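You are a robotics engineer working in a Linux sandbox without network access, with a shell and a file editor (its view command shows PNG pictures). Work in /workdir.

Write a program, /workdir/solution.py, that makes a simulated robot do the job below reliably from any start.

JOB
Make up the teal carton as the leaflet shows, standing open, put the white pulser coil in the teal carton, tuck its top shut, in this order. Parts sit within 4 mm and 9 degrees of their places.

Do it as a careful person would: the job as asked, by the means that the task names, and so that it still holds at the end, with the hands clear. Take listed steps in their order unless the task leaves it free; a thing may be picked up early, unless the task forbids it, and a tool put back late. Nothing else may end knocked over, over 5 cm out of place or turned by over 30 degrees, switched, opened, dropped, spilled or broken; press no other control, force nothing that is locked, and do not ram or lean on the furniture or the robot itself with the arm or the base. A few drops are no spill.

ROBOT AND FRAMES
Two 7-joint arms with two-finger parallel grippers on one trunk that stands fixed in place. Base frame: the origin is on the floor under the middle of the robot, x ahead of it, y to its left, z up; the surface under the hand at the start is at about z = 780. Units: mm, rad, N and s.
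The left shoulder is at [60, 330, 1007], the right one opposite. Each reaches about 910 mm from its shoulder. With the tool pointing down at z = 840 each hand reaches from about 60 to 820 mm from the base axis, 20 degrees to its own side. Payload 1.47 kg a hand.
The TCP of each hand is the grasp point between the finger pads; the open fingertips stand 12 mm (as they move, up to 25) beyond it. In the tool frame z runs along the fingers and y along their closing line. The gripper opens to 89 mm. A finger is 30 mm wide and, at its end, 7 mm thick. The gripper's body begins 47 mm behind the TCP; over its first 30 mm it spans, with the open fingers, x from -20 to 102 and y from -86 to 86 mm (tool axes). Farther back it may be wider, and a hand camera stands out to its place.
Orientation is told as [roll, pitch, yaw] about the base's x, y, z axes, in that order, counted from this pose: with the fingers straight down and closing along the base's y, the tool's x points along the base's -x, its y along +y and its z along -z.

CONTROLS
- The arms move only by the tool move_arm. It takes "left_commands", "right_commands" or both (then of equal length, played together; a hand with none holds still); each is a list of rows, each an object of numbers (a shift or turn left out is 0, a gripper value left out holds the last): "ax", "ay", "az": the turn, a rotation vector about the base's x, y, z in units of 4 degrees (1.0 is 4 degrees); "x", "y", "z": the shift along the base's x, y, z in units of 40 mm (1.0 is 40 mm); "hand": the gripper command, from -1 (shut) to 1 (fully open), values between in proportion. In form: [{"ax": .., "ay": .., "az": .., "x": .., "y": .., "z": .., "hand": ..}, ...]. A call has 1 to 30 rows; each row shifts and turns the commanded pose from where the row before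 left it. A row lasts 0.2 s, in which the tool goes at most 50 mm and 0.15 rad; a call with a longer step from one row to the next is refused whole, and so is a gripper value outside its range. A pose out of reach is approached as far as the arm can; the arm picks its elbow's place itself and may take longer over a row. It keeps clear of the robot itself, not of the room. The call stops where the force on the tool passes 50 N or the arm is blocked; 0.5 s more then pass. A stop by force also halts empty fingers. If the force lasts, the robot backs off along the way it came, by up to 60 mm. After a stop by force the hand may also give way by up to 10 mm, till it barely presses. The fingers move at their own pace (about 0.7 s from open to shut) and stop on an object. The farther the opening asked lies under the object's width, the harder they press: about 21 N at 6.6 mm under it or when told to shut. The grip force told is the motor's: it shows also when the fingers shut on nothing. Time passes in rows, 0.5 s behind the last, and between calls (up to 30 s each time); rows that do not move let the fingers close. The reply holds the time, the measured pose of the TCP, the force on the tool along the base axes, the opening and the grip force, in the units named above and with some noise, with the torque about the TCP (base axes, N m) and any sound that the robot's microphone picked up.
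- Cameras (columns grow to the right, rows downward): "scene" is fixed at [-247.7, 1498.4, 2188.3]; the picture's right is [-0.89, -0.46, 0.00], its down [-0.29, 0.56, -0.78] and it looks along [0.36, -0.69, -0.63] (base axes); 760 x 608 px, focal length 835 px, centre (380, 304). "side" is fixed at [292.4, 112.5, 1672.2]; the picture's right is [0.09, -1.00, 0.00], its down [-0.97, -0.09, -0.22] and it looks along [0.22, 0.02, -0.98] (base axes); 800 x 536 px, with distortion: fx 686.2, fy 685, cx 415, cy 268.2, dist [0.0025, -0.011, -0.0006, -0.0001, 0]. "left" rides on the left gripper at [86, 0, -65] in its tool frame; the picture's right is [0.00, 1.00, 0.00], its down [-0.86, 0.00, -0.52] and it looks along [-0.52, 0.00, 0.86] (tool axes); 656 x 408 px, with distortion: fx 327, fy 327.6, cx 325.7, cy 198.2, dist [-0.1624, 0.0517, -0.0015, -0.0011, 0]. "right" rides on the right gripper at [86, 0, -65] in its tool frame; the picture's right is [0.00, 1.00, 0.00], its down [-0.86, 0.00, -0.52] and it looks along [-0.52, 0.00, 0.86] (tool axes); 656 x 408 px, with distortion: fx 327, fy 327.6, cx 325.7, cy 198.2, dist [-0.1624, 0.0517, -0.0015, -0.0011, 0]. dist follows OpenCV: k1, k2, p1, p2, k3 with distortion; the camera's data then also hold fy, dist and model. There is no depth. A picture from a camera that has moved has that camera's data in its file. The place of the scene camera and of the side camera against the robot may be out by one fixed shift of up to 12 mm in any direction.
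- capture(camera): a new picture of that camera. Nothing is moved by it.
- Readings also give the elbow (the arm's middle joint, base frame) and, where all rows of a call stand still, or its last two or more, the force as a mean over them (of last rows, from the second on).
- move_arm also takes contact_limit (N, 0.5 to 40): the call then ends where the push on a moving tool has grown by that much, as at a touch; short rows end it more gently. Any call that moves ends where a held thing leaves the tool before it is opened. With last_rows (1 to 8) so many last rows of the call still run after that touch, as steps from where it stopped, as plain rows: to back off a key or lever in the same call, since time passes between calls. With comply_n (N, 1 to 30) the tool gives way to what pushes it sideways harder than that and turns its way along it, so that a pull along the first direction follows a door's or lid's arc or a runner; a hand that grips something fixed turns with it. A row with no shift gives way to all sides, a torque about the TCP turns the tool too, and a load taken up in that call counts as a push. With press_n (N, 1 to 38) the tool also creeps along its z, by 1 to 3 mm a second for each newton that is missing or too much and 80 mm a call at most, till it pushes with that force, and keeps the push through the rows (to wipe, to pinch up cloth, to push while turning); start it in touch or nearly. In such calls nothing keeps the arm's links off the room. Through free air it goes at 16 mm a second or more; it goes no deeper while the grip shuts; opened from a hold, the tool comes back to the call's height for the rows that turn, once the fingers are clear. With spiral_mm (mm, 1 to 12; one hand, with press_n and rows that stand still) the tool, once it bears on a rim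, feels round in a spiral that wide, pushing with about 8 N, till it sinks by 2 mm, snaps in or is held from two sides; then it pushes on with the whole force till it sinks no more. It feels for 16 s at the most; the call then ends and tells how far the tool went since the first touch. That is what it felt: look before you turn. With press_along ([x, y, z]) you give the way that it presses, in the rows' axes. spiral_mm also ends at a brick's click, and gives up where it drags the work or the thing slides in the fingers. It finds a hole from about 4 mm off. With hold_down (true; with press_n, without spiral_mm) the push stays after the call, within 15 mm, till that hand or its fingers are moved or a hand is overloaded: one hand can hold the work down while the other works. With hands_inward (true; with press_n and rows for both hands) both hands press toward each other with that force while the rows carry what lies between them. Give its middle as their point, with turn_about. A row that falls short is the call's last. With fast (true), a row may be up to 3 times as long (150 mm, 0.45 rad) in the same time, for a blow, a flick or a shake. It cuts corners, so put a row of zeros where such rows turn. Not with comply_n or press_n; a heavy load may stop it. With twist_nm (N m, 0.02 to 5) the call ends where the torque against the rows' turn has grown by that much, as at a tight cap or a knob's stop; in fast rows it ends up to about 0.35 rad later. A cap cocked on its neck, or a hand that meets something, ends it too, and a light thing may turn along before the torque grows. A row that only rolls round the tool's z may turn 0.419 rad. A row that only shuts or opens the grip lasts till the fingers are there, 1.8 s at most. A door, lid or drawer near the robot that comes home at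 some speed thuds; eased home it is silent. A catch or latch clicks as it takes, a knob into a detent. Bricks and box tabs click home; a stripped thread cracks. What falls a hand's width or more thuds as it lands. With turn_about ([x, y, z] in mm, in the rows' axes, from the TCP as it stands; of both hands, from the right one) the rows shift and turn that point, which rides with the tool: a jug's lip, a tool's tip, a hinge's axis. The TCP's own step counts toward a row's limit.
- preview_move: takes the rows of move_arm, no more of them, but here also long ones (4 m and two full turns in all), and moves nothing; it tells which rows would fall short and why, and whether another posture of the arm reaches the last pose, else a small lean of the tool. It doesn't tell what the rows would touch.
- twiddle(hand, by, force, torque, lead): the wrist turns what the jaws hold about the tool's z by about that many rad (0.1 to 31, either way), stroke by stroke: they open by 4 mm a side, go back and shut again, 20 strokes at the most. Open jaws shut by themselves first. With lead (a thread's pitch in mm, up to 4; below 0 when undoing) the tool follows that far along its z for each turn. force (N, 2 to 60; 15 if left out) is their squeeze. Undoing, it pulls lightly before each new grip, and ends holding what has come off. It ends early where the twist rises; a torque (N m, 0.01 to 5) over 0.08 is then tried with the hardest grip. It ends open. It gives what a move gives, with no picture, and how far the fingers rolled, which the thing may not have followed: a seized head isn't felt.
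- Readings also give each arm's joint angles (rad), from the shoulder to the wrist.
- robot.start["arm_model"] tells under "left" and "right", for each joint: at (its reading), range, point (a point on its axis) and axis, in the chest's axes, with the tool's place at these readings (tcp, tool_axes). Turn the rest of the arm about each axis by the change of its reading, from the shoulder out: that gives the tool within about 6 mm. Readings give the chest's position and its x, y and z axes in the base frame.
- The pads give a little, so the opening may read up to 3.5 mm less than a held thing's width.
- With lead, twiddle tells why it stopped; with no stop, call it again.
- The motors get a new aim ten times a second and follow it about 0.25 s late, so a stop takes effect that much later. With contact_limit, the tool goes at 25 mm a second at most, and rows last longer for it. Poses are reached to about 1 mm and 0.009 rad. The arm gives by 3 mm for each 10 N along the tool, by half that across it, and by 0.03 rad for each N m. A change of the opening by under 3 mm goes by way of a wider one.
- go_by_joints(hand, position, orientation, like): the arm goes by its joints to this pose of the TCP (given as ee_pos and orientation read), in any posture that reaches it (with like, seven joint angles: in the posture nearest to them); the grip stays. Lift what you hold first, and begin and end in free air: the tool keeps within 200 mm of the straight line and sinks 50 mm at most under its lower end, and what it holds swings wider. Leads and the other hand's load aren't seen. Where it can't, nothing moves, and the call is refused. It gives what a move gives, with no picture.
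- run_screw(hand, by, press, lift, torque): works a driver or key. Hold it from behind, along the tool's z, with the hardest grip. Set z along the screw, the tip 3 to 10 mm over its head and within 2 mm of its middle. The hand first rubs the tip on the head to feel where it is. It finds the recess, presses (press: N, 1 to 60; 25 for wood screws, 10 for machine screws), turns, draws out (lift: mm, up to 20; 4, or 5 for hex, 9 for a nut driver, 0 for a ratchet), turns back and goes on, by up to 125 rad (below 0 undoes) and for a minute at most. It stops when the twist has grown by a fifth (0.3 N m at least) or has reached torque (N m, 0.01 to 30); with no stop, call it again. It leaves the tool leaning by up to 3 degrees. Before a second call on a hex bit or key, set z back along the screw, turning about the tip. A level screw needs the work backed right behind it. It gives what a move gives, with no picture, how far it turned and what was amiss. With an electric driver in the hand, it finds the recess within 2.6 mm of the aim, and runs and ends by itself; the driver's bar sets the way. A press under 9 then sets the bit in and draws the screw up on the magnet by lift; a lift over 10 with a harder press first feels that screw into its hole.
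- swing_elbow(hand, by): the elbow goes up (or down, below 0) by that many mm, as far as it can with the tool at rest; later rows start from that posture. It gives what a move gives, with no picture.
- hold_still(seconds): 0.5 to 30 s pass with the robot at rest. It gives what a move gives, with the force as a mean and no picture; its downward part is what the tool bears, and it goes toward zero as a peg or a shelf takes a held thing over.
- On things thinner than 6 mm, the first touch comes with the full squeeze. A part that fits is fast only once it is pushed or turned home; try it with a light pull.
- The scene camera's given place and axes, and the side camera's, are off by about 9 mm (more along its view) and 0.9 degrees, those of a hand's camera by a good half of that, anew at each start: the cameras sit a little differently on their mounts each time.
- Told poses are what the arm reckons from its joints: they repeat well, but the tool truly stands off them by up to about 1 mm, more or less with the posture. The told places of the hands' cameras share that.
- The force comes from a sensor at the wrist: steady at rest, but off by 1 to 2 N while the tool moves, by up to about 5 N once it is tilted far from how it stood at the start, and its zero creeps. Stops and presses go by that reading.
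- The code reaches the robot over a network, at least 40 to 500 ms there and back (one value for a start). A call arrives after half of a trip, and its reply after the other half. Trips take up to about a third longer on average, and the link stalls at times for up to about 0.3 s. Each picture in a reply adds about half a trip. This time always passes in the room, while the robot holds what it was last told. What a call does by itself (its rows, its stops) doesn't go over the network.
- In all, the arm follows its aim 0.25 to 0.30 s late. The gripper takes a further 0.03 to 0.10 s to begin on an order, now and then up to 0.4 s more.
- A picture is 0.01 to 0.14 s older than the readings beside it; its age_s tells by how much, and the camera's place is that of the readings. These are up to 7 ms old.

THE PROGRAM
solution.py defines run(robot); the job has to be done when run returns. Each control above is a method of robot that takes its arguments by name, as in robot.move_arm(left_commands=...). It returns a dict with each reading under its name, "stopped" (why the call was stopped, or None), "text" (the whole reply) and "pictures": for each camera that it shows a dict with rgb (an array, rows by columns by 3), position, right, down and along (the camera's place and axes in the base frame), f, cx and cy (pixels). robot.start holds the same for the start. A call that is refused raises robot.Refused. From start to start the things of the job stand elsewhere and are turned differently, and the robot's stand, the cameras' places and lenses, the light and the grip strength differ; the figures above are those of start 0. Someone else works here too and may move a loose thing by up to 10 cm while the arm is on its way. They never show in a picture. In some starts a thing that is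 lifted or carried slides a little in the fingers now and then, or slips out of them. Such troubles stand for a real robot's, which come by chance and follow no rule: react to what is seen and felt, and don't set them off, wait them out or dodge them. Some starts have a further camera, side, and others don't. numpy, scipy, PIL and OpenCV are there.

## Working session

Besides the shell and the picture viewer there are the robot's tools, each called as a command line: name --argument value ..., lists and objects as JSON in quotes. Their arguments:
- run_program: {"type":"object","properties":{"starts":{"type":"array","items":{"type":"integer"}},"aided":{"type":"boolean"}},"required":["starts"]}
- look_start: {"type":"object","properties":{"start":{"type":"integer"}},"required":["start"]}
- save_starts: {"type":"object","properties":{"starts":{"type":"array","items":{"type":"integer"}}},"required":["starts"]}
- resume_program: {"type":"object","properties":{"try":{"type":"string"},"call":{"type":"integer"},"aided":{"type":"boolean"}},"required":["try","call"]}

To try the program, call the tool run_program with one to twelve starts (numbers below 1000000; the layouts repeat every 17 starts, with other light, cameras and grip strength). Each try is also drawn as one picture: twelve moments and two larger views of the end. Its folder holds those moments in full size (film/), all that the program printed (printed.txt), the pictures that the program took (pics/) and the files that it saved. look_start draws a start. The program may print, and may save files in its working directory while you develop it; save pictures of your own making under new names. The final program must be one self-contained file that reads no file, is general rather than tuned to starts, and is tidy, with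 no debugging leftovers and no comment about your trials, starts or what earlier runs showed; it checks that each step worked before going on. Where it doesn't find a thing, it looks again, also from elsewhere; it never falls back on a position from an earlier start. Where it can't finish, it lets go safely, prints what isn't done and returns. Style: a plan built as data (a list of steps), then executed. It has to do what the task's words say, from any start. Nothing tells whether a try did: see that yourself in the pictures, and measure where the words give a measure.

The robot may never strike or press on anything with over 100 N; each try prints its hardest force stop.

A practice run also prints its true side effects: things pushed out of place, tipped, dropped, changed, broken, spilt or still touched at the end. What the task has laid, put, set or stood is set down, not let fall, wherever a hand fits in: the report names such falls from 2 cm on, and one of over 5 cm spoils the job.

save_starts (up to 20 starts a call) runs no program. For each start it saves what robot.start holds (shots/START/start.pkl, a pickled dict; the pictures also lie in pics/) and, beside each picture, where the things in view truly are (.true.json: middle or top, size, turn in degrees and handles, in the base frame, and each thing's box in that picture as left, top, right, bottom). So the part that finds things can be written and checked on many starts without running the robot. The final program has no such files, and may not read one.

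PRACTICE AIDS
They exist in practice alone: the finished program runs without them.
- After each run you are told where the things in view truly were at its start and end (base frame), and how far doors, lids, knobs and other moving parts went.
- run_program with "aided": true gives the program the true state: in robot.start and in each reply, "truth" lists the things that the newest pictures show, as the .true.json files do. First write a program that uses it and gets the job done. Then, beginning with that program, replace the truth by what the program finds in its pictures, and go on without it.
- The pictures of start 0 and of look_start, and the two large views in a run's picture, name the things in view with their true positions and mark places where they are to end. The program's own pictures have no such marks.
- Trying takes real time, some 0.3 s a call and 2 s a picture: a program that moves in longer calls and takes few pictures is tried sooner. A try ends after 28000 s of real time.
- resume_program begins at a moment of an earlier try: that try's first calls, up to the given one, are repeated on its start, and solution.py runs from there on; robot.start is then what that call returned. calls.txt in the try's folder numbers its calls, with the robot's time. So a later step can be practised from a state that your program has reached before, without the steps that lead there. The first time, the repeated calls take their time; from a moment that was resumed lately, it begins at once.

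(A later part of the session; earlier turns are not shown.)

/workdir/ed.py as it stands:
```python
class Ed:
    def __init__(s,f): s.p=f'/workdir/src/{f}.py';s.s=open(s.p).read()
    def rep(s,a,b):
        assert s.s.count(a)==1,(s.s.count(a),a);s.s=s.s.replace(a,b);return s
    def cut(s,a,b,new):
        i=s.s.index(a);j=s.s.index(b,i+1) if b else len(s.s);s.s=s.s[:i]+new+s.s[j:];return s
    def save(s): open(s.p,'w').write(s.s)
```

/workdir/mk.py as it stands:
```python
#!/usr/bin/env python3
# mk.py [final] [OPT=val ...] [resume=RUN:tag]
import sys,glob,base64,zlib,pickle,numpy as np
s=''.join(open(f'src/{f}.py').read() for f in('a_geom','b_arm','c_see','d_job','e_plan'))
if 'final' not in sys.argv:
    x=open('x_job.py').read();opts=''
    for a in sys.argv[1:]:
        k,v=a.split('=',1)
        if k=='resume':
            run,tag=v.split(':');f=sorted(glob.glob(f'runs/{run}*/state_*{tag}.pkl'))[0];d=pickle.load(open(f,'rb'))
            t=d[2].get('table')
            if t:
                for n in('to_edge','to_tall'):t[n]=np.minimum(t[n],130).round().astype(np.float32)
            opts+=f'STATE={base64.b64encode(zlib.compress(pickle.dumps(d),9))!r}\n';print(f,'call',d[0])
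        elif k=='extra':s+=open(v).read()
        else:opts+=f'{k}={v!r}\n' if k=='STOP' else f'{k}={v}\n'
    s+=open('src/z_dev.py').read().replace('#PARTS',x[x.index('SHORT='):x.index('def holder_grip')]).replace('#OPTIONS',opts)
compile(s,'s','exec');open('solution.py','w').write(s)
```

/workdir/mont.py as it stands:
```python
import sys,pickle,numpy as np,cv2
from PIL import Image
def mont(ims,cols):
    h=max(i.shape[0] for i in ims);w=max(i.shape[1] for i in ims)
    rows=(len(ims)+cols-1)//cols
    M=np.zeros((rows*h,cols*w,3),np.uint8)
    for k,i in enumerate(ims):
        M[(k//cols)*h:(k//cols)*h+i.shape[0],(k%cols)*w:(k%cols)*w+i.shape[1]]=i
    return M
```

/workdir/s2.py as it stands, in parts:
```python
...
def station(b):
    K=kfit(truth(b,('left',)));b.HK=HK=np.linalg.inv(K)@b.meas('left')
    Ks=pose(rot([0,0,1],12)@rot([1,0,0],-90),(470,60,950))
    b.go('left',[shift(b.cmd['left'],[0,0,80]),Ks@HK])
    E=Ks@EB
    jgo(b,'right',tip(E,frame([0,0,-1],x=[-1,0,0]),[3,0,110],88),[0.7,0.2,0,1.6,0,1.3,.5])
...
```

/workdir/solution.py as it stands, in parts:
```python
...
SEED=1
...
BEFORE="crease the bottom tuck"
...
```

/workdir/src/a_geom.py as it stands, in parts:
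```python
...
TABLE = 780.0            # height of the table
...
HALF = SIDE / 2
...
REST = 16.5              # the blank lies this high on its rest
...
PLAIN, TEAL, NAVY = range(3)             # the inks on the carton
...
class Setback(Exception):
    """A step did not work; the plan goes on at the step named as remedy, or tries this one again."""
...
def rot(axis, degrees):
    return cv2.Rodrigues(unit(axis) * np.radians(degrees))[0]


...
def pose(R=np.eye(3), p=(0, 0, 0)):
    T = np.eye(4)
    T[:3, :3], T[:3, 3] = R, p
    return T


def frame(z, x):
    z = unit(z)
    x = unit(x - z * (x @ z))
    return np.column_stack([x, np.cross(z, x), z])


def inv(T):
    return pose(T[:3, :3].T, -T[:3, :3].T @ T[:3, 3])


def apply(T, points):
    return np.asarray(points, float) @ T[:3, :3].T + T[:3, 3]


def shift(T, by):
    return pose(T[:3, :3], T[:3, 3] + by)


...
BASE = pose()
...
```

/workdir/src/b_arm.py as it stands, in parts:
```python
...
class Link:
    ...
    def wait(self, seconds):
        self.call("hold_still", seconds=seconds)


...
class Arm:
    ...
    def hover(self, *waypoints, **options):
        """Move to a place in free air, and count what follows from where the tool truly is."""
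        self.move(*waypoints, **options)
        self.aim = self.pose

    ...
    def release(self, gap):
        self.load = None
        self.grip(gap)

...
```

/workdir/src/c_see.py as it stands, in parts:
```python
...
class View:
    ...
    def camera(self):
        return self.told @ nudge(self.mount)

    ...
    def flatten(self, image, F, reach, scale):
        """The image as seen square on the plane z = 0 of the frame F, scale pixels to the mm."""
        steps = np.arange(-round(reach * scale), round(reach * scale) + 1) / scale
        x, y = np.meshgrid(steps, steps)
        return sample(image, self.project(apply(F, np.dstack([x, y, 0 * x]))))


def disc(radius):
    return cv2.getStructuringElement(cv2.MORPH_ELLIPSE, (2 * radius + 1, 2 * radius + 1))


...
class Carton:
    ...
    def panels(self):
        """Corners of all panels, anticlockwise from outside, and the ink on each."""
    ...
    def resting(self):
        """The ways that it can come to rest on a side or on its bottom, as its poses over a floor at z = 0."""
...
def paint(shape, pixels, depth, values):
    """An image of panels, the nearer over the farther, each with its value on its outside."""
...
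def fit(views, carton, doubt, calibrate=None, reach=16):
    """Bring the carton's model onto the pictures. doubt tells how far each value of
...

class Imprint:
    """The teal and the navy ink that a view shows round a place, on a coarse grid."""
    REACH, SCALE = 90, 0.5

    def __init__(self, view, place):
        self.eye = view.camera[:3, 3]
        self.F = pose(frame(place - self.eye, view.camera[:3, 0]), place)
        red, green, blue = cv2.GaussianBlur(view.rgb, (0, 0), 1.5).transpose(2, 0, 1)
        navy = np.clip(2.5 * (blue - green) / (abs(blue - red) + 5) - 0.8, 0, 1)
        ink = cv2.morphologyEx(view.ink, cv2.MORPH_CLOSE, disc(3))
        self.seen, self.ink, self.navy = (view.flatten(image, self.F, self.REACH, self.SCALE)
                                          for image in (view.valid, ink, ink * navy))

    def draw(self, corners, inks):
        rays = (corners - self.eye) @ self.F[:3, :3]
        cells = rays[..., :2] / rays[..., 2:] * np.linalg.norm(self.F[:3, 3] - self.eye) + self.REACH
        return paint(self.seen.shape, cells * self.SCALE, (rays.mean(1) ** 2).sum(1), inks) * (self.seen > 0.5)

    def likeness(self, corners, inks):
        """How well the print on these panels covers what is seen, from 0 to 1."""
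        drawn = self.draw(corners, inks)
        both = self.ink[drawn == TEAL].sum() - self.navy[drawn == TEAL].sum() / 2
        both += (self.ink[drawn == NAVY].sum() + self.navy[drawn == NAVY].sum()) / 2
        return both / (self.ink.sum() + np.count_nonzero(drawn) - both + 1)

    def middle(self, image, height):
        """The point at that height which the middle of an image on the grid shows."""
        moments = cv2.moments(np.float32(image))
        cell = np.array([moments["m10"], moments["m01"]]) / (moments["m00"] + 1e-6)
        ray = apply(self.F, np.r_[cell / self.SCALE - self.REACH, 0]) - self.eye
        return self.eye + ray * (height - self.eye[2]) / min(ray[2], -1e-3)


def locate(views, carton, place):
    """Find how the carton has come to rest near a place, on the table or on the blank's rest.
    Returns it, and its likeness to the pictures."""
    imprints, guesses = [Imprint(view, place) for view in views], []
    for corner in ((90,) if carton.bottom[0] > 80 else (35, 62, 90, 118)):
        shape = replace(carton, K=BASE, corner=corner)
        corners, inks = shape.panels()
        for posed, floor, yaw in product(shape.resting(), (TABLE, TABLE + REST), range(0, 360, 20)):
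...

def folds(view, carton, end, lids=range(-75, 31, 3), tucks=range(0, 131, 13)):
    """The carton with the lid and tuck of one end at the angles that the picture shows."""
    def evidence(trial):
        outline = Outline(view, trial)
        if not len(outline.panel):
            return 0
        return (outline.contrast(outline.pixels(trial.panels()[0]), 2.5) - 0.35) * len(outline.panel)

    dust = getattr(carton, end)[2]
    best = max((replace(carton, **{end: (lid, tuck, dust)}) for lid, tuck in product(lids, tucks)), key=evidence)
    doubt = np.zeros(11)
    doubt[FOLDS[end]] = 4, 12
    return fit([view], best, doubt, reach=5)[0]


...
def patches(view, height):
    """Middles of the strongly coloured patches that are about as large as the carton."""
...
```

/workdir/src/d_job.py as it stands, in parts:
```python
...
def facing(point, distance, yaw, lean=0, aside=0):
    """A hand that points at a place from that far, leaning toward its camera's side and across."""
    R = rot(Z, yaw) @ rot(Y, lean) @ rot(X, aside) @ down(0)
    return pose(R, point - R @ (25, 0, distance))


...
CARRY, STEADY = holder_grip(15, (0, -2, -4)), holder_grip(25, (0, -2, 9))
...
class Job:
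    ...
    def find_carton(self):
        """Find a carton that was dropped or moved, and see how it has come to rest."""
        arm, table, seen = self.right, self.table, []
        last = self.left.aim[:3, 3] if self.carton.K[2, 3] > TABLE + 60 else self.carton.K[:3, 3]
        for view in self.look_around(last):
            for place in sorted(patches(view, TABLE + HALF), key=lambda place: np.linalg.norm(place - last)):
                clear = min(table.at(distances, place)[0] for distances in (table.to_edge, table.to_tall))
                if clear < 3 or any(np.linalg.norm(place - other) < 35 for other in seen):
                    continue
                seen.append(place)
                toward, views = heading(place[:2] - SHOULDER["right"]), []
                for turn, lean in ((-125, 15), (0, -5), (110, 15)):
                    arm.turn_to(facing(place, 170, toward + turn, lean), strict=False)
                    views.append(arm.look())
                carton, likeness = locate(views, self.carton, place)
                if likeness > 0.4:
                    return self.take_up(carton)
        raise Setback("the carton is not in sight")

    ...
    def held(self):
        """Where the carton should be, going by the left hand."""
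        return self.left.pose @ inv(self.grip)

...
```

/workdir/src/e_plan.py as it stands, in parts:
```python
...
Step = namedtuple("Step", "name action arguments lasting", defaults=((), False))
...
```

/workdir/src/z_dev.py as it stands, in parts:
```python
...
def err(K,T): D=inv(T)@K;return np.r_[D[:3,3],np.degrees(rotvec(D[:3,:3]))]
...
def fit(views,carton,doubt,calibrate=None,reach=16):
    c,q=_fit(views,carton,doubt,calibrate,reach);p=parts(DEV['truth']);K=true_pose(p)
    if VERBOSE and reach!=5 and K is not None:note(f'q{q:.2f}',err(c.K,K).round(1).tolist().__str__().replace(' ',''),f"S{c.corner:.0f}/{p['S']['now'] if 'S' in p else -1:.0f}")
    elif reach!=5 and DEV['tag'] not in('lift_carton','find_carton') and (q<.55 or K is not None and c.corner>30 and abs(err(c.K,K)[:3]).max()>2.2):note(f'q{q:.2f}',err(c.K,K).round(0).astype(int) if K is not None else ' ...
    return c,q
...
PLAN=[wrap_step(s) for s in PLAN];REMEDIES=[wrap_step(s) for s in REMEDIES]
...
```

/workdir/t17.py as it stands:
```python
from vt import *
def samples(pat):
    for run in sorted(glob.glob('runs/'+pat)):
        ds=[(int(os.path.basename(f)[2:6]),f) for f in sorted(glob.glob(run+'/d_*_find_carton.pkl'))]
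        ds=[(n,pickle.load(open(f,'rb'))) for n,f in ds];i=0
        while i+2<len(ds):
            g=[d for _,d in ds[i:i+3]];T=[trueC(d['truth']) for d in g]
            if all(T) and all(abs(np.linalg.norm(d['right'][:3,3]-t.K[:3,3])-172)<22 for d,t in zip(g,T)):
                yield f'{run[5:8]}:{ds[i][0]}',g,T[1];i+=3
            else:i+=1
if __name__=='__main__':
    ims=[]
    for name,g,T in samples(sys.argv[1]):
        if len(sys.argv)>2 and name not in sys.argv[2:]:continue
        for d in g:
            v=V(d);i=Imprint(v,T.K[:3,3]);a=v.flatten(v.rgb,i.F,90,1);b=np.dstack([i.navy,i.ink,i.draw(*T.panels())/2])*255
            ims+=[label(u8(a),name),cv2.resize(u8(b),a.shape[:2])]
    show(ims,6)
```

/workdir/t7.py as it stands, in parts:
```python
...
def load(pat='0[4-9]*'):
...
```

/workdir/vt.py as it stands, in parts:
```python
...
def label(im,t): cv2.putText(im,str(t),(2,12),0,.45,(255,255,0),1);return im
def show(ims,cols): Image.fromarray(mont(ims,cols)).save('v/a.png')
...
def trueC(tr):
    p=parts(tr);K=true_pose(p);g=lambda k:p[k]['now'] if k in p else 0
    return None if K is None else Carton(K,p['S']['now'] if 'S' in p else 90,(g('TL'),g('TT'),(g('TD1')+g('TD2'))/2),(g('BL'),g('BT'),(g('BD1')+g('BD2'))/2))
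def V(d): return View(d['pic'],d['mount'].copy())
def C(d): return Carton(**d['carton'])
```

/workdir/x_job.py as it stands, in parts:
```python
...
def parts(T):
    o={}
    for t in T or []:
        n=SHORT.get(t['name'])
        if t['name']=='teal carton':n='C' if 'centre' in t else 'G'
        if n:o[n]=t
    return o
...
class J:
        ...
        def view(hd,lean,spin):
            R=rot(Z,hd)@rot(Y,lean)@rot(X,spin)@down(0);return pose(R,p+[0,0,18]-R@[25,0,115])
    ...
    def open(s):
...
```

View /workdir/v/a.png

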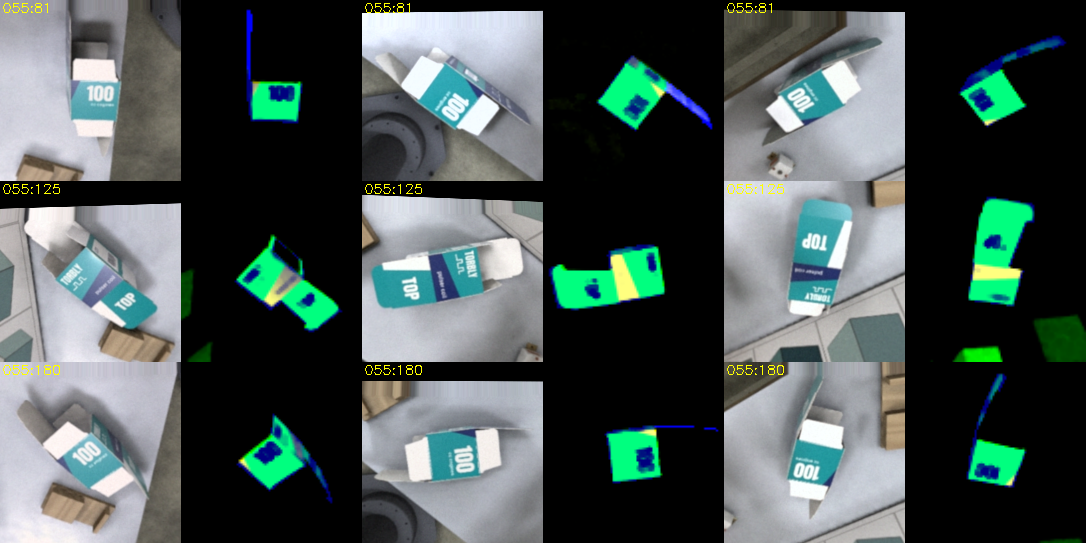

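```bash
cd /workdir && cat > p6.py <<'E'
from ed import Ed
d=Ed('d_job')
d.rep('''((-125, 15), (0, -5), (110, 15))''','''((-130, 32), (0, 10), (120, 32))''').rep('facing(place, 170, toward + turn, lean)','facing(place, 180, toward + turn, lean)').save()
E
python3 p6.py; sed -i 's/-172)<22/-180)<25/' t17.py; cat > drop1.py <<'E'


def hook():
    global TRIES,print
    TRIES=30;_p=print;miss=[0]
    def print(*a):
        if 'dropped' in a[0]:miss[0]=0;return
        _p(*a);miss[0]+=': the' in a[0]
        if miss[0]>=3:raise SystemExit
    rng=np.random.default_rng(SEED);left=[N]
    def drop(job):
        if not left[0]:raise SystemExit
        left[0]-=1
        a=job.left;job.right.hover(shift(job.right.aim,(0,-120,40)))
        R=job.station[:3,:3]@rot(X,-rng.uniform(0,90))@rot(Y,rng.choice([-35,0,35])) if job.grip is not STEADY and job.held[2,1]<0 else job.held[:3,:3]@rot(Z,rng.choice([0,0,0,-50]))
        K=pose(R,[*PLACE,TABLE+rng.uniform(85,170)])
        a.hover(K@job.grip);job.carton=replace(job.carton,K=K);a.release(48);job.link.wait(1)
        raise Setback('dropped','find the carton')
    PLAN.insert([s.name for s in PLAN].index(BEFORE),Step('drop',drop))
E
sed -i "s/DEV\['tag'\] not in('lift_carton','find_carton') and (q<.55 or K is not None and c.corner>30 and abs(err(c.K,K)\[:3\]).max()>2.2)/DEV['tag'] not in('lift_carton','find_carton') and (q<.55 or K is not None and c.corner>30 and abs(err(c.K,K)[:3]).max()>3.5)/" src/z_dev.py
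./mk.py resume=054_start2:square extra=drop1.py PEEK=1 SEED=2 N=10 'BEFORE="crease the bottom tuck"' 'PLACE=(550,20)'
```

```text
runs/054_start2/state_0053_square.pkl call 53
```

resume_program --try "054_start2" --call 53 --aided true

```text
start 2: the program ran to its end; ended at 938 s after 445 calls; force stops 1, the hardest at 50 N; side effects: teal carton is still touched; teal carton  back is still touched; picture: runs/056_start2/film.png
truly, at the start (base frame, mm): white pulser coil middle [539.0, -125.0, 790.0], turned 17.0 degrees; teal carton top [524.0, 102.0, 819.0], turned 158.0 degrees; top lid middle [508.0, 179.0, 802.0], turned to 0.0 degrees (shut 90.0, open 0.0); top tuck middle [518.0, 204.0, 802.0], turned to 0.0 degrees (shut 90.0, open 0.0); carton panel middle [491.0, 137.0, 802.0], turned to 6.0 degrees (shut 0.0, open 90.0); side panel middle [491.0, 137.0, 799.0], turned to 6.0 degrees (shut 0.0, open 90.0); bottom label-side dust flap middle [478.0, 108.0, 799.0], turned to -0.0 degrees (shut 90.0, open 0.0); top far-side dust flap middle [543.0, 151.0, 800.0], turned to 0.0 degrees (shut 90.0, open 0.0); back box flap middle [565.0, -244.0, 915.0], turned to -18.0 degrees (shut 90.0, open -18.0); carton panel middle [532.0, 121.0, 800.0], turned to 6.0 degrees (shut 0.0, open 90.0); blank rest middle [514.0, 128.0, 789.0], turned -112.0 degrees; left box flap middle [456.0, -330.0, 912.0], turned to -18.0 degrees (shut 90.0, open -18.0); bottom far-side dust flap middle [521.0, 91.0, 799.0], turned to 0.0 degrees (shut 90.0, open 0.0); bottom lid middle [515.0, 80.0, 796.0], turned to -0.0 degrees (shut 90.0, open 0.0); bottom tuck middle [505.0, 54.0, 796.0], turned to -0.0 degrees (shut 90.0, open 0.0); sealed carton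 middle [495.0, -283.0, 850.0], turned 0.0 degrees
truly, at the end (base frame, mm): teal carton middle [501.0, 44.0, 952.0], turned -76.0 degrees; white pulser coil middle [539.0, -125.0, 790.0], turned 17.0 degrees; teal carton top [479.0, 38.0, 972.0], turned -76.0 degrees; carton panel middle [474.0, 60.0, 952.0], turned to 89.5 degrees (shut 0.0, open 90.0); top far-side dust flap middle [473.0, 60.0, 920.0], turned to 7.7 degrees (shut 90.0, open 0.0); carton panel middle [457.0, 33.0, 951.0], turned to 89.5 degrees (shut 0.0, open 90.0); bottom far-side dust flap middle [475.0, 58.0, 984.0], turned to 5.4 degrees (shut 90.0, open 0.0); side panel middle [484.0, 17.0, 950.0], turned to 89.5 degrees (shut 0.0, open 90.0); top label-side dust flap middle [484.0, 23.0, 919.0], turned to 28.6 degrees (shut 90.0, open 0.0); top lid middle [461.0, 36.0, 907.0], turned to 8.1 degrees (shut 90.0, open 0.0); bottom label-side dust flap middle [482.0, 19.0, 982.0], turned to 25.1 degrees (shut 90.0, open 0.0); bottom tuck middle [494.0, 39.0, 1023.0], turned to 7.3 degrees (shut 90.0, open 0.0); bottom lid middle [498.0, 41.0, 996.0], turned to 7.2 degrees (shut 90.0, open 0.0); top tuck middle [466.0, 38.0, 880.0], turned to 9.0 degrees (shut 90.0, open 0.0); blank rest middle [514.0, 127.0, 789.0], turned -112.0 degrees; carton leaflet middle [735.0, -29.0, 913.0], turned -90.0 degrees
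truly, parts that move: top lid turns from 90 (shut) to 0 (open) degrees: 0 at the start, 0 to 8.5 on the way, 8.1 at the end; top tuck turns from 90 (shut) to 0 (open) degrees: 0 at the start, 0 to 9 on the way, 9 at the end; carton panel turns from 0 (shut) to 90 (open) degrees: 6 at the start, 6 to 6 on the way, 6 at the end; side panel turns from 0 (shut) to 90 (open) degrees: 6 at the start, 6 to 92.8 on the way, 89.5 at the end; bottom label-side dust flap turns from 90 (shut) to 0 (open) degrees: -0 at the start, -0 to 25.1 on the way, 25.1 at the end; top far-side dust flap turns from 90 (shut) to 0 (open) degrees: 0 at the start, 0 to 17.9 on the way, 7.7 at the end; back box flap turns from 90 (shut) to -18 (open) degrees: -18 at the start, -18 to -18 on the way, -18 at the end; carton panel turns from 0 (shut) to 90 (open) degrees: 6 at the start, 6 to 6 on the way, 6 at the end
73 find_carton: locate 0.55 k3 S79 tilt-0 [0,-1,0,1,0,0]
88 lift_carton: refit 0.62 k3 S79 tilt-0 [-1,0,1,0,1,0]
97 square: q0.98 [ 0  4  1 -2  0  0]
128 find_carton: locate 0.39 k0 S92 tilt-0 [8,0,0,0,-21,0]
152 square: q0.78 [ 0  4  0 -1  0  0]
165 drop: <stopped in row 6 (left hand): the force on the tool passed i>
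drop: the left arm stopped: stopped in row 6 (left hand): the force on the tool passed its limit at 50 N (the readings are from after the stop); the commanded pose is now the measured one
175 find_carton: locate 0.53 k0 S78 tilt0 [0,-1,-1,-1,0,0]
199 square: q0.96 [ 0  4  0 -1  0  0]
219 find_carton: locate 0.49 k0 S85 tilt-0 [0,-1,-1,0,-1,0]
263 find_carton: locate 0.63 k3 S86 tilt-13 [1,0,0,0,1,1]
278 lift_carton: refit 0.85 k3 S86 tilt-13 [0,-1,0,0,1,-1]
318 find_carton: locate 0.26 k0 S90 tilt0 [1,17,8,43,41,-83]
362 find_carton: locate 0.59 k1 S90 tilt0 [-1,0,-1,-1,0,0]
377 lift_carton: refit 0.89 k1 S90 tilt0 [0,0,-1,0,0,0]
417 find_carton: locate 0.19 k0 S93 tilt-0 [5,-7,7,110,-10,-123]
461 find_carton: locate 0.26 k0 S89 tilt-0 [0,0,-1,-127,-2,127]
calls 498 t 937
```

```bash
cd /workdir && cat > t18.py <<'E'
from t17 import *
for name,g,T in samples('05[6-9]*'):
    vs=[V(d) for d in g];c0=C(g[0]);place=min(patches(vs[1],TABLE+HALF),key=lambda p:np.linalg.norm(p-T.K[:3,3]))
    c,q=locate(vs,c0,place);e=err(c.K,T.K)
    print(name,'k','U' if T.upright else T.quarter,round(q,2),'true',round(np.mean([Imprint(v,place).likeness(*T.panels()) for v in vs]),2),'ok' if abs(e).max()<7 else e.round().astype(int),end=' | ')
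E
python3 t18.py; python3 t17.py '056*' 056:136 056:326 056:425 056:469 056:370
```

```text
056:81 k 3 0.41 true 0.56 [-9 -2 15  0 -1  0] | 056:136 k 0 0.48 true 0.53 ok | 056:183 k 0 0.52 true 0.59 ok | 056:227 k 0 0.28 true 0.47 [  13   -2    2   55   -3 -171] | 056:271 k 3 0.61 true 0.63 ok | 056:326 k 0 0.42 true 0.49 ok | 056:368 k 1 0.61 true 0.67 ok | 056:425 k 0 0.27 true 0.46 [ 10  -2   1 -41   2 175] | 056:469 k 0 0.27 true 0.52 [ -2   0   4 -97  -4 149] | 
```

View /workdir/v/a.png

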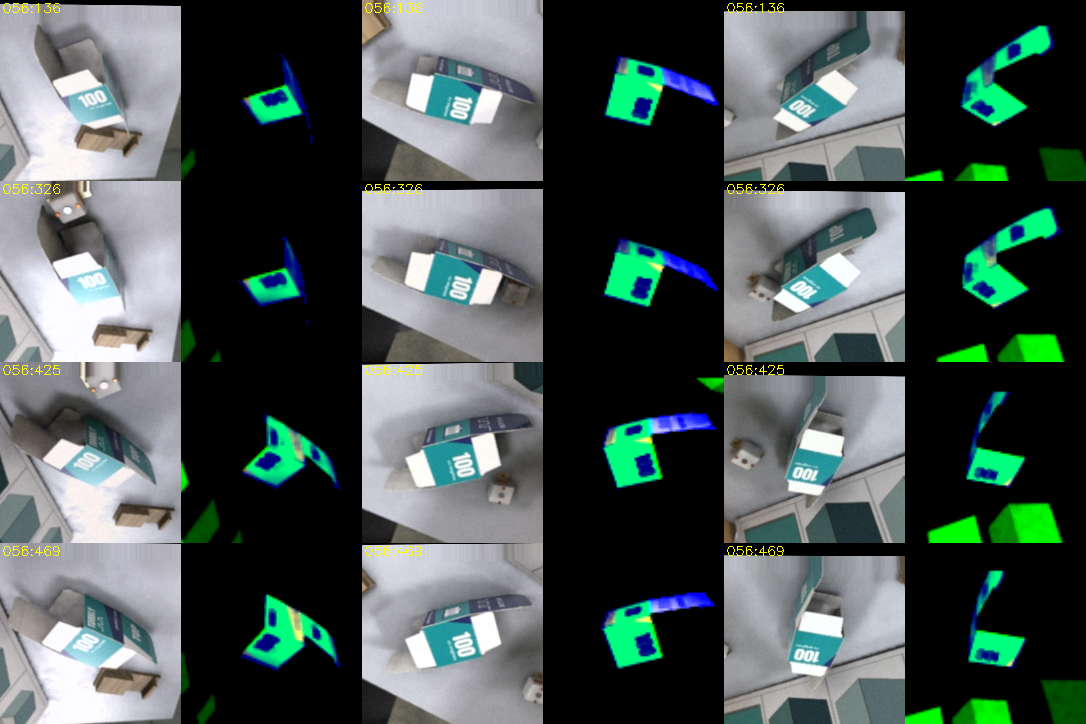

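```bash
cd /workdir && cat > p7.py <<'E'
from ed import Ed
c=Ed('c_see')
c.cut('class Imprint:','def folds(','''class Imprint:
    """The teal and the navy ink that a view shows round a place, on a coarse grid."""
    REACH, SCALE, SLACK = 90, 0.5, 16

    def __init__(self, view, place):
        self.eye = view.camera[:3, 3]
        self.F = pose(frame(place - self.eye, view.camera[:3, 0]), place)
        red, green, blue = cv2.GaussianBlur(view.rgb, (0, 0), 1.5).transpose(2, 0, 1)
        navy = np.clip(2.5 * (blue - green) / (abs(blue - red) + 5) - 0.8, 0, 1)
        ink = np.maximum(view.ink, np.clip((view.tint - 0.04) / 0.06, 0, 1) * np.clip((125 - blue) / 25, 0, 1))
        ink = cv2.morphologyEx(ink * view.valid, cv2.MORPH_CLOSE, disc(3))
        self.seen, ink, navy = (view.flatten(image, self.F, self.REACH, self.SCALE) for image in (view.valid, ink, navy))
        labels = cv2.connectedComponents(np.uint8(ink > 0.2))[1]
        self.ink = ink * np.isin(labels, labels[30:-30, 30:-30]) * (labels > 0)
        self.navy = self.ink * navy

    def draw(self, corners, inks):
        rays = (corners - self.eye) @ self.F[:3, :3]
        cells = rays[..., :2] / rays[..., 2:] * np.linalg.norm(self.F[:3, 3] - self.eye) + self.REACH
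        return paint(self.seen.shape, cells * self.SCALE, (rays.mean(1) ** 2).sum(1), inks) * (self.seen > 0.5)

    def offset(self, corners, inks):
        """How far the print seen lies off that of these panels, across the line of sight."""
        padded = np.pad(np.float32(self.ink), self.SLACK)
        overlap = cv2.matchTemplate(padded, np.float32(self.draw(corners, inks) > 0), cv2.TM_CCORR)
        return (np.array(cv2.minMaxLoc(overlap)[3]) - self.SLACK) / self.SCALE

    def likeness(self, corners, inks):
        """How well the print on these panels covers what is seen, from 0 to 1."""
        drawn = self.draw(corners, inks)
        both = (self.ink - self.navy / 2)[drawn == TEAL].sum() + (self.ink + self.navy)[drawn == NAVY].sum() / 2
        return both / (self.ink.sum() + np.count_nonzero(drawn) - both + 1)


def locate(views, carton, place):
    """Find how the carton has come to rest near a place; returns it, and its likeness to the pictures."""
    imprints, guesses, shut = [Imprint(view, place) for view in views], [], carton.bottom[0] > 80
    triangulate = np.linalg.pinv(np.concatenate([imprint.F[:3, :2].T for imprint in imprints]))
    for corner in (90,) if shut else (62, 90, 118):
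        shape = replace(carton, K=BASE, corner=corner)
        corners, inks = shape.panels()
        for posed, yaw in product(shape.resting(), range(0, 360, 15)):
            K = pose(rot(Z, yaw), [*place[:2], TABLE]) @ posed
            by = triangulate @ np.concatenate([imprint.offset(apply(K, corners), inks) for imprint in imprints])
            K = shift(K, np.r_[by[:2], np.clip(by[2], 0, REST)])
            guesses.append((sum(imprint.likeness(apply(K, corners), inks) for imprint in imprints), replace(shape, K=K)))
    fits = [fit(views, guess, (6, 6, 6, 8, 10, 8, 10 * (not shut), 8, 8, 8, 8), reach=10)[0]
            for _, guess in sorted(guesses, key=lambda guess: -guess[0])[:10]]
    scores = [np.mean([imprint.likeness(*found.panels()) for imprint in imprints]) for found in fits]
    return fits[np.argmax(scores)], max(scores)


''').save()
E
python3 p7.py; cat > t18.py <<'E'
from t17 import *
for name,g,T in samples(sys.argv[1]):
    vs=[V(d) for d in g];c0=C(g[0]);place=min(patches(vs[1],TABLE+HALF),key=lambda p:np.linalg.norm(p-T.K[:3,3]),default=T.K[:3,3])
    c,q=locate(vs,c0,place);e=err(c.K,T.K);L=lambda c:round(np.mean([Imprint(v,place).likeness(*c.panels()) for v in vs]),2)
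    alts=[L(replace(c,K=c.K@pose(R))) for R in (rot(Z,180),rot(Y,180),rot(X,180),rot(Y,90),rot(Y,-90))]
    print(name,'k','U' if T.upright else T.quarter,round(q,2),'true',L(T),'alt',max(alts),'ok' if abs(e).max()<7 else e.round().astype(int),end=' | ')
E
time python3 t18.py '05[5-9]*'
```

```text
055:81 k 0 0.52 true 0.51 alt 0.46 [-7 -1  0  0 18 -1] | 055:125 k 3 0.73 true 0.69 alt 0.39 ok | 055:180 k 0 0.67 true 0.64 alt 0.64 ok | 056:81 k 3 0.68 true 0.66 alt 0.31 ok | 056:136 k 0 0.7 true 0.68 alt 0.56 ok | 056:183 k 0 0.67 true 0.65 alt 0.46 ok | 056:227 k 0 0.63 true 0.63 alt 0.51 ok | 056:271 k 3 0.67 true 0.65 alt 0.37 ok | 056:326 k 0 0.64 true 0.64 alt 0.53 ok | 056:368 k 1 0.7 true 0.68 alt 0.41 ok | 056:425 k 0 0.72 true 0.69 alt 0.58 ok | 056:469 k 0 0.69 true 0.66 alt 0.56 ok | 
real	0m28.021s
user	0m28.119s
sys	0m0.220s
```

```bash
cd /workdir && sed -i 's/if likeness > 0.4:/if likeness > 0.45:/' src/d_job.py && cut -c1-200 runs/054_start2/printed.txt | head -12; ./mk.py resume=054_start2:stand extra=drop1.py SEED=3 N=6 'BEFORE="stand the carton"' 'PLACE=(535,10)'
```

```text
2 survey: spot [479.  38.] 14 mount [-0.5 -1.8  1.5] coil err [1.3 0. ]
53 square: q0.96 [0 3 0 0 0 0] q0.98 [0 3 0 0 0 0]
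66 creaseb: saw -31/69 true -31/73
80 tuckb: lid-31(-31) 86(85) 98(96) 98(96) 101(100) q0.97 [0 3 0 0 0 0] lid89(90) 90/100/89/100
114 creaset: saw -30/61 true -30/64
137 pick_coil: coil err [ 1.  -0.1]
145 put_coil: in K [  0.3 -11.5  -2. ] -4.0 0 seen [-0.  -3.6] -79/64/0/-0 90/100/89/90
172 tuckt: q0.97 [ 0 -2 -1  1  0  0] lid6(-81) M0.27@183 q0.69 [-1 -2 -1  1  0  0] 90(89) 93(92) 100(98) 100(98) 101(99) q0.96 [ 0 -2  0  1  0  0] lid90(90) 90/99/89/98
The coil is in the carton, and the carton is shut.
calls 207 t 347
runs/054_start2/state_0126_stand.pkl call 126
```

resume_program --try "054_start2" --call 126 --aided true

```text
start 2: the program ran to its end; ended at 300 s after 51 calls; force stops 0; side effects: none; picture: runs/057_start2/film.png
truly, at the start (base frame, mm): white pulser coil middle [539.0, -125.0, 790.0], turned 17.0 degrees; teal carton top [524.0, 102.0, 819.0], turned 158.0 degrees; top lid middle [508.0, 179.0, 802.0], turned to 0.0 degrees (shut 90.0, open 0.0); top tuck middle [518.0, 204.0, 802.0], turned to 0.0 degrees (shut 90.0, open 0.0); carton panel middle [491.0, 137.0, 802.0], turned to 6.0 degrees (shut 0.0, open 90.0); side panel middle [491.0, 137.0, 799.0], turned to 6.0 degrees (shut 0.0, open 90.0); bottom label-side dust flap middle [478.0, 108.0, 799.0], turned to -0.0 degrees (shut 90.0, open 0.0); top far-side dust flap middle [543.0, 151.0, 800.0], turned to 0.0 degrees (shut 90.0, open 0.0); back box flap middle [565.0, -244.0, 915.0], turned to -18.0 degrees (shut 90.0, open -18.0); carton panel middle [532.0, 121.0, 800.0], turned to 6.0 degrees (shut 0.0, open 90.0); blank rest middle [514.0, 128.0, 789.0], turned -112.0 degrees; left box flap middle [456.0, -330.0, 912.0], turned to -18.0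 degrees (shut 90.0, open -18.0); bottom far-side dust flap middle [521.0, 91.0, 799.0], turned to 0.0 degrees (shut 90.0, open 0.0); bottom lid middle [515.0, 80.0, 796.0], turned to -0.0 degrees (shut 90.0, open 0.0); bottom tuck middle [505.0, 54.0, 796.0], turned to -0.0 degrees (shut 90.0, open 0.0); sealed carton middle [495.0, -283.0, 850.0], turned 0.0 degrees
truly, at the end (base frame, mm): teal carton middle [461.0, 39.0, 803.0], turned -79.0 degrees; white pulser coil middle [483.0, 51.0, 827.0], turned -82.0 degrees; teal carton top [483.0, 43.0, 783.0], turned -79.0 degrees; top far-side dust flap middle [479.0, 67.0, 835.0], turned to -8.2 degrees (shut 90.0, open 0.0); top label-side dust flap middle [483.0, 32.0, 823.0], turned to 100.0 degrees (shut 90.0, open 0.0); top lid middle [526.0, 51.0, 829.0], turned to -81.0 degrees (shut 90.0, open 0.0); top tuck middle [548.0, 56.0, 839.0], turned to 64.4 degrees (shut 90.0, open 0.0); carton panel middle [505.0, 47.0, 803.0], turned to 90.6 degrees (shut 0.0, open 90.0); side panel middle [487.0, 21.0, 803.0], turned to 90.6 degrees (shut 0.0, open 90.0); carton panel middle [478.0, 65.0, 803.0], turned to 90.6 degrees (shut 0.0, open 90.0); bottom tuck middle [502.0, 46.0, 787.0], turned to 99.6 degrees (shut 90.0, open 0.0); bottom label-side dust flap middle [486.0, 32.0, 783.0], turned to 99.9 degrees (shut 90.0, open 0.0); bottom far-side dust flap middle [479.0, 54.0, 781.0], turned to 89.4 degrees (shut 90.0, open 0.0); bottom lid middle [483.0, 43.0, 780.0], turned to 90.0 degrees (shut 90.0, open 0.0); blank rest middle [515.0, 128.0, 789.0], turned -112.0 degrees; carton leaflet middle [735.0, -29.0, 913.0], turned -90.0 degrees
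truly, parts that move: top lid turns from 90 (shut) to 0 (open) degrees: 0 at the start, -83.9 to 3.4 on the way, -81 at the end; top tuck turns from 90 (shut) to 0 (open) degrees: 0 at the start, 0 to 84.7 on the way, 64.4 at the end; carton panel turns from 0 (shut) to 90 (open) degrees: 6 at the start, 6 to 6 on the way, 6 at the end; side panel turns from 0 (shut) to 90 (open) degrees: 6 at the start, 6 to 90.6 on the way, 90.6 at the end; bottom label-side dust flap turns from 90 (shut) to 0 (open) degrees: -0 at the start, -0 to 100 on the way, 99.9 at the end; top far-side dust flap turns from 90 (shut) to 0 (open) degrees: 0 at the start, -8.2 to 0 on the way, -8.2 at the end; back box flap turns from 90 (shut) to -18 (open) degrees: -18 at the start, -18 to -18 on the way, -18 at the end; carton panel turns from 0 (shut) to 90 (open) degrees: 6 at the start, 6 to 6 on the way, 6 at the end
137 pick_coil: coil err [ 1.  -0.1]
145 put_coil: <stopped in row 11 (right hand): the force on the tool change>
put the coil in: the coil is not seen in the carton
find the coil: the coil is not in sight
calls 177 t 299
```

```bash
cd /workdir && ./mk.py resume=054_start2:lay_back extra=drop1.py SEED=3 N=6 'BEFORE="stand the carton"' 'PLACE=(535,10)'
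```

```text
runs/054_start2/state_0122_lay_back.pkl call 122
```

resume_program --try "054_start2" --call 122 --aided true

```text
start 2: the program ran to its end; ended at 357 s after 81 calls; force stops 0; side effects: teal carton is still touched; teal carton  back is still touched; teal carton  lid is still touched; picture: runs/058_start2/film.png
truly, at the start (base frame, mm): white pulser coil middle [539.0, -125.0, 790.0], turned 17.0 degrees; teal carton top [524.0, 102.0, 819.0], turned 158.0 degrees; top lid middle [508.0, 179.0, 802.0], turned to 0.0 degrees (shut 90.0, open 0.0); top tuck middle [518.0, 204.0, 802.0], turned to 0.0 degrees (shut 90.0, open 0.0); carton panel middle [491.0, 137.0, 802.0], turned to 6.0 degrees (shut 0.0, open 90.0); side panel middle [491.0, 137.0, 799.0], turned to 6.0 degrees (shut 0.0, open 90.0); bottom label-side dust flap middle [478.0, 108.0, 799.0], turned to -0.0 degrees (shut 90.0, open 0.0); top far-side dust flap middle [543.0, 151.0, 800.0], turned to 0.0 degrees (shut 90.0, open 0.0); back box flap middle [565.0, -244.0, 915.0], turned to -18.0 degrees (shut 90.0, open -18.0); carton panel middle [532.0, 121.0, 800.0], turned to 6.0 degrees (shut 0.0, open 90.0); blank rest middle [514.0, 128.0, 789.0], turned -112.0 degrees; left box flap middle [456.0, -330.0, 912.0], turned to -18.0 degrees (shut 90.0, open -18.0); bottom far-side dust flap middle [521.0, 91.0, 799.0], turned to 0.0 degrees (shut 90.0, open 0.0); bottom lid middle [515.0, 80.0, 796.0], turned to -0.0 degrees (shut 90.0, open 0.0); bottom tuck middle [505.0, 54.0, 796.0], turned to -0.0 degrees (shut 90.0, open 0.0); sealed carton middle [495.0, -283.0, 850.0], turned 0.0 degrees
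truly, at the end (base frame, mm): teal carton middle [499.0, 46.0, 950.0], turned -76.0 degrees; white pulser coil middle [539.0, -125.0, 790.0], turned 17.0 degrees; teal carton top [478.0, 38.0, 970.0], turned -76.0 degrees; carton panel middle [472.0, 63.0, 954.0], turned to 90.4 degrees (shut 0.0, open 90.0); top far-side dust flap middle [470.0, 67.0, 922.0], turned to 0.0 degrees (shut 90.0, open 0.0); carton panel middle [456.0, 36.0, 950.0], turned to 90.4 degrees (shut 0.0, open 90.0); bottom far-side dust flap middle [477.0, 49.0, 974.0], turned to 89.4 degrees (shut 90.0, open 0.0); bottom lid middle [479.0, 37.0, 973.0], turned to 90.0 degrees (shut 90.0, open 0.0); bottom tuck middle [459.0, 34.0, 966.0], turned to 99.6 degrees (shut 90.0, open 0.0); side panel middle [483.0, 20.0, 947.0], turned to 90.4 degrees (shut 0.0, open 90.0); bottom label-side dust flap middle [480.0, 27.0, 968.0], turned to 100.0 degrees (shut 90.0, open 0.0); top lid middle [456.0, 43.0, 906.0], turned to 5.5 degrees (shut 90.0, open 0.0); top label-side dust flap middle [484.0, 20.0, 915.0], turned to -25.2 degrees (shut 90.0, open 0.0); top tuck middle [464.0, 49.0, 883.0], turned to 64.3 degrees (shut 90.0, open 0.0); blank rest middle [515.0, 128.0, 789.0], turned -112.0 degrees; carton leaflet middle [735.0, -29.0, 913.0], turned -90.0 degrees
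truly, parts that move: top lid turns from 90 (shut) to 0 (open) degrees: 0 at the start, -83.4 to 8.4 on the way, 5.5 at the end; top tuck turns from 90 (shut) to 0 (open) degrees: 0 at the start, 0 to 84.7 on the way, 64.3 at the end; carton panel turns from 0 (shut) to 90 (open) degrees: 6 at the start, 6 to 6 on the way, 6 at the end; side panel turns from 0 (shut) to 90 (open) degrees: 6 at the start, 6 to 91.3 on the way, 90.4 at the end; bottom label-side dust flap turns from 90 (shut) to 0 (open) degrees: -0 at the start, -0 to 100 on the way, 100 at the end; top far-side dust flap turns from 90 (shut) to 0 (open) degrees: 0 at the start, 0 to 0 on the way, 0 at the end; back box flap turns from 90 (shut) to -18 (open) degrees: -18 at the start, -18 to -18 on the way, -18 at the end; carton panel turns from 0 (shut) to 90 (open) degrees: 6 at the start, 6 to 6 on the way, 6 at the end
138 find_carton: locate 0.62 k0 S91 tilt11 [-1,0,-1,0,0,0]
153 lift_carton: short [591. -32. 893.] -113 [-19.   3.  27.] [ 0.5  1.   0.3  0.6 -0.3  1.8 -1.3] refit 0.59 k0 S91 tilt11 [-1,-1,0,-1,1,1]
square the carton: the carton is not square in the hand
square the carton: the carton is not square in the hand
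square the carton: the carton is not square in the hand
calls 203 t 357
```

```bash
cd /workdir && cat > t19.py <<'E'
from vt import *
ims=[]
for f in sorted(glob.glob(f'runs/{sys.argv[1]}*/d_*.pkl')):
    n=int(os.path.basename(f)[2:6])
    if not int(sys.argv[2])<=n<=int(sys.argv[3]):continue
    d=pickle.load(open(f,'rb'));T=trueC(d['truth'])
    if not T:continue
    p=parts(d['truth']);g=lambda k:round(p[k]['now']) if k in p else None
    print(os.path.basename(f)[2:-4],'top',g('TL'),g('TT'),g('TD1'),g('TD2'),'S',g('S'),'grip',err(d['left']@inv(CARRY),T.K).round().astype(int) if np.linalg.norm((d['left']-T.K)[:3,3])<50 else T.K[:3,3].round())
    ims.append(label(draw(V(d),T,110,1),n))
show(ims[:12],6)
E
python3 t19.py 058 140 185
```

```text
0144_find_carton top -71 64 0 -34 S 91 grip [545. -24. 806.]
0146_find_carton top -71 64 0 -34 S 91 grip [545. -24. 806.]
0148_find_carton top -71 64 0 -34 S 91 grip [545. -24. 806.]
0150_find_carton top -71 64 0 -34 S 91 grip [545. -24. 806.]
0155_lift_carton top -71 64 0 -34 S 91 grip [545. -24. 806.]
0157_lift_carton top -71 64 0 -34 S 91 grip [545. -24. 806.]
0165_square top -64 64 0 -25 S 89 grip [ 1 -3  1 -9  0  0]
0175_square top 7 64 0 -25 S 90 grip [ 1  1 -2 -9  0  0]
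0179_square top 7 64 0 -25 S 90 grip [ 1  1 -2 -9  0  0]
```

```bash
cd /workdir && python3 - <<'E'
from vt import *
L=pickle.load(open('runs/058_start2/log.pkl','rb'))
for c,tag,n,k,o in L:
    if 158<=c<=176 and n!='capture':print(c,list(k)[0][:5],len(list(k.values())[0]),'gaps',o['left_finger_gap'],o['right_finger_gap'],'gf',o['left_grip_force'],o['right_grip_force'],'Fr',o['right_contact_force'],np.round(o['right_ee_pos']),np.round(np.degrees(o['right_orientation'])))
E
```

```text
158 left_ 6 gaps 75.9 15.7 gf 0.0 0.1 Fr [0.3, -0.4, -0.5] [ 401. -300. 1100.] [ -0.  -0. 180.]
159 left_ 1 gaps 45.6 15.7 gf 18.5 0.0 Fr [0.4, -0.3, -0.1] [ 401. -300. 1100.] [ -0.  -0. 180.]
160 left_ 4 gaps 45.6 15.7 gf 19.4 0.0 Fr [0.5, -0.3, -0.5] [ 401. -300. 1100.] [ -0.  -0. 180.]
161 left_ 30 gaps 45.6 15.7 gf 19.3 0.0 Fr [0.4, -0.3, -0.3] [ 401. -300. 1100.] [ -0.  -0. 180.]
162 left_ 13 gaps 45.6 15.7 gf 19.3 0.1 Fr [0.2, 0.0, -0.7] [ 400. -300. 1100.] [ -0.  -0. 180.]
163 right 11 gaps 45.6 60.5 gf 19.0 0.1 Fr [0.5, 0.3, -0.3] [ 496.  -27. 1111.] [ -0. -20. 104.]
164 right 2 gaps 45.6 60.5 gf 19.3 0.1 Fr [0.0, 0.2, -0.3] [ 483.   18. 1071.] [  0. -20. 104.]
166 right 13 gaps 45.6 60.5 gf 19.3 0.0 Fr [0.5, -0.4, -0.7] [ 480.   37. 1062.] [  -0.    0. -166.]
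167 right 6 gaps 45.6 60.5 gf 19.3 0.0 Fr [0.9, -0.4, -0.1] [479.  38. 980.] [   0.    0. -166.]
168 right 1 gaps 45.6 46.7 gf 19.2 7.6 Fr [0.8, -2.4, 0.3] [480.  37. 981.] [   1.    0. -166.]
169 left_ 1 gaps 53.7 46.7 gf 0.1 7.9 Fr [0.0, -0.1, -0.4] [479.  38. 981.] [   0.    0. -166.]
170 right 2 gaps 53.7 46.7 gf 0.0 8.0 Fr [0.4, -0.3, -0.7] [479.  40. 986.] [   0.    0. -166.]
171 left_ 1 gaps 45.6 46.7 gf 19.5 7.9 Fr [0.3, -0.7, 0.0] [479.  39. 986.] [   0.    0. -166.]
172 right 1 gaps 45.6 58.1 gf 19.1 0.1 Fr [0.0, -0.4, -0.5] [479.  40. 986.] [   0.    0. -166.]
173 right 5 gaps 45.6 58.1 gf 19.2 0.1 Fr [0.3, 0.5, -0.4] [ 478.   39. 1070.] [   0.    0. -166.]
174 right 13 gaps 45.6 58.1 gf 19.8 0.0 Fr [0.5, 1.2, -0.6] [ 484.   18. 1071.] [ -0. -20. 104.]
176 right 5 gaps 45.6 58.1 gf 19.2 0.2 Fr [0.5, 0.7, -0.5] [ 484.   17. 1142.] [ -0. -20. 104.]
```

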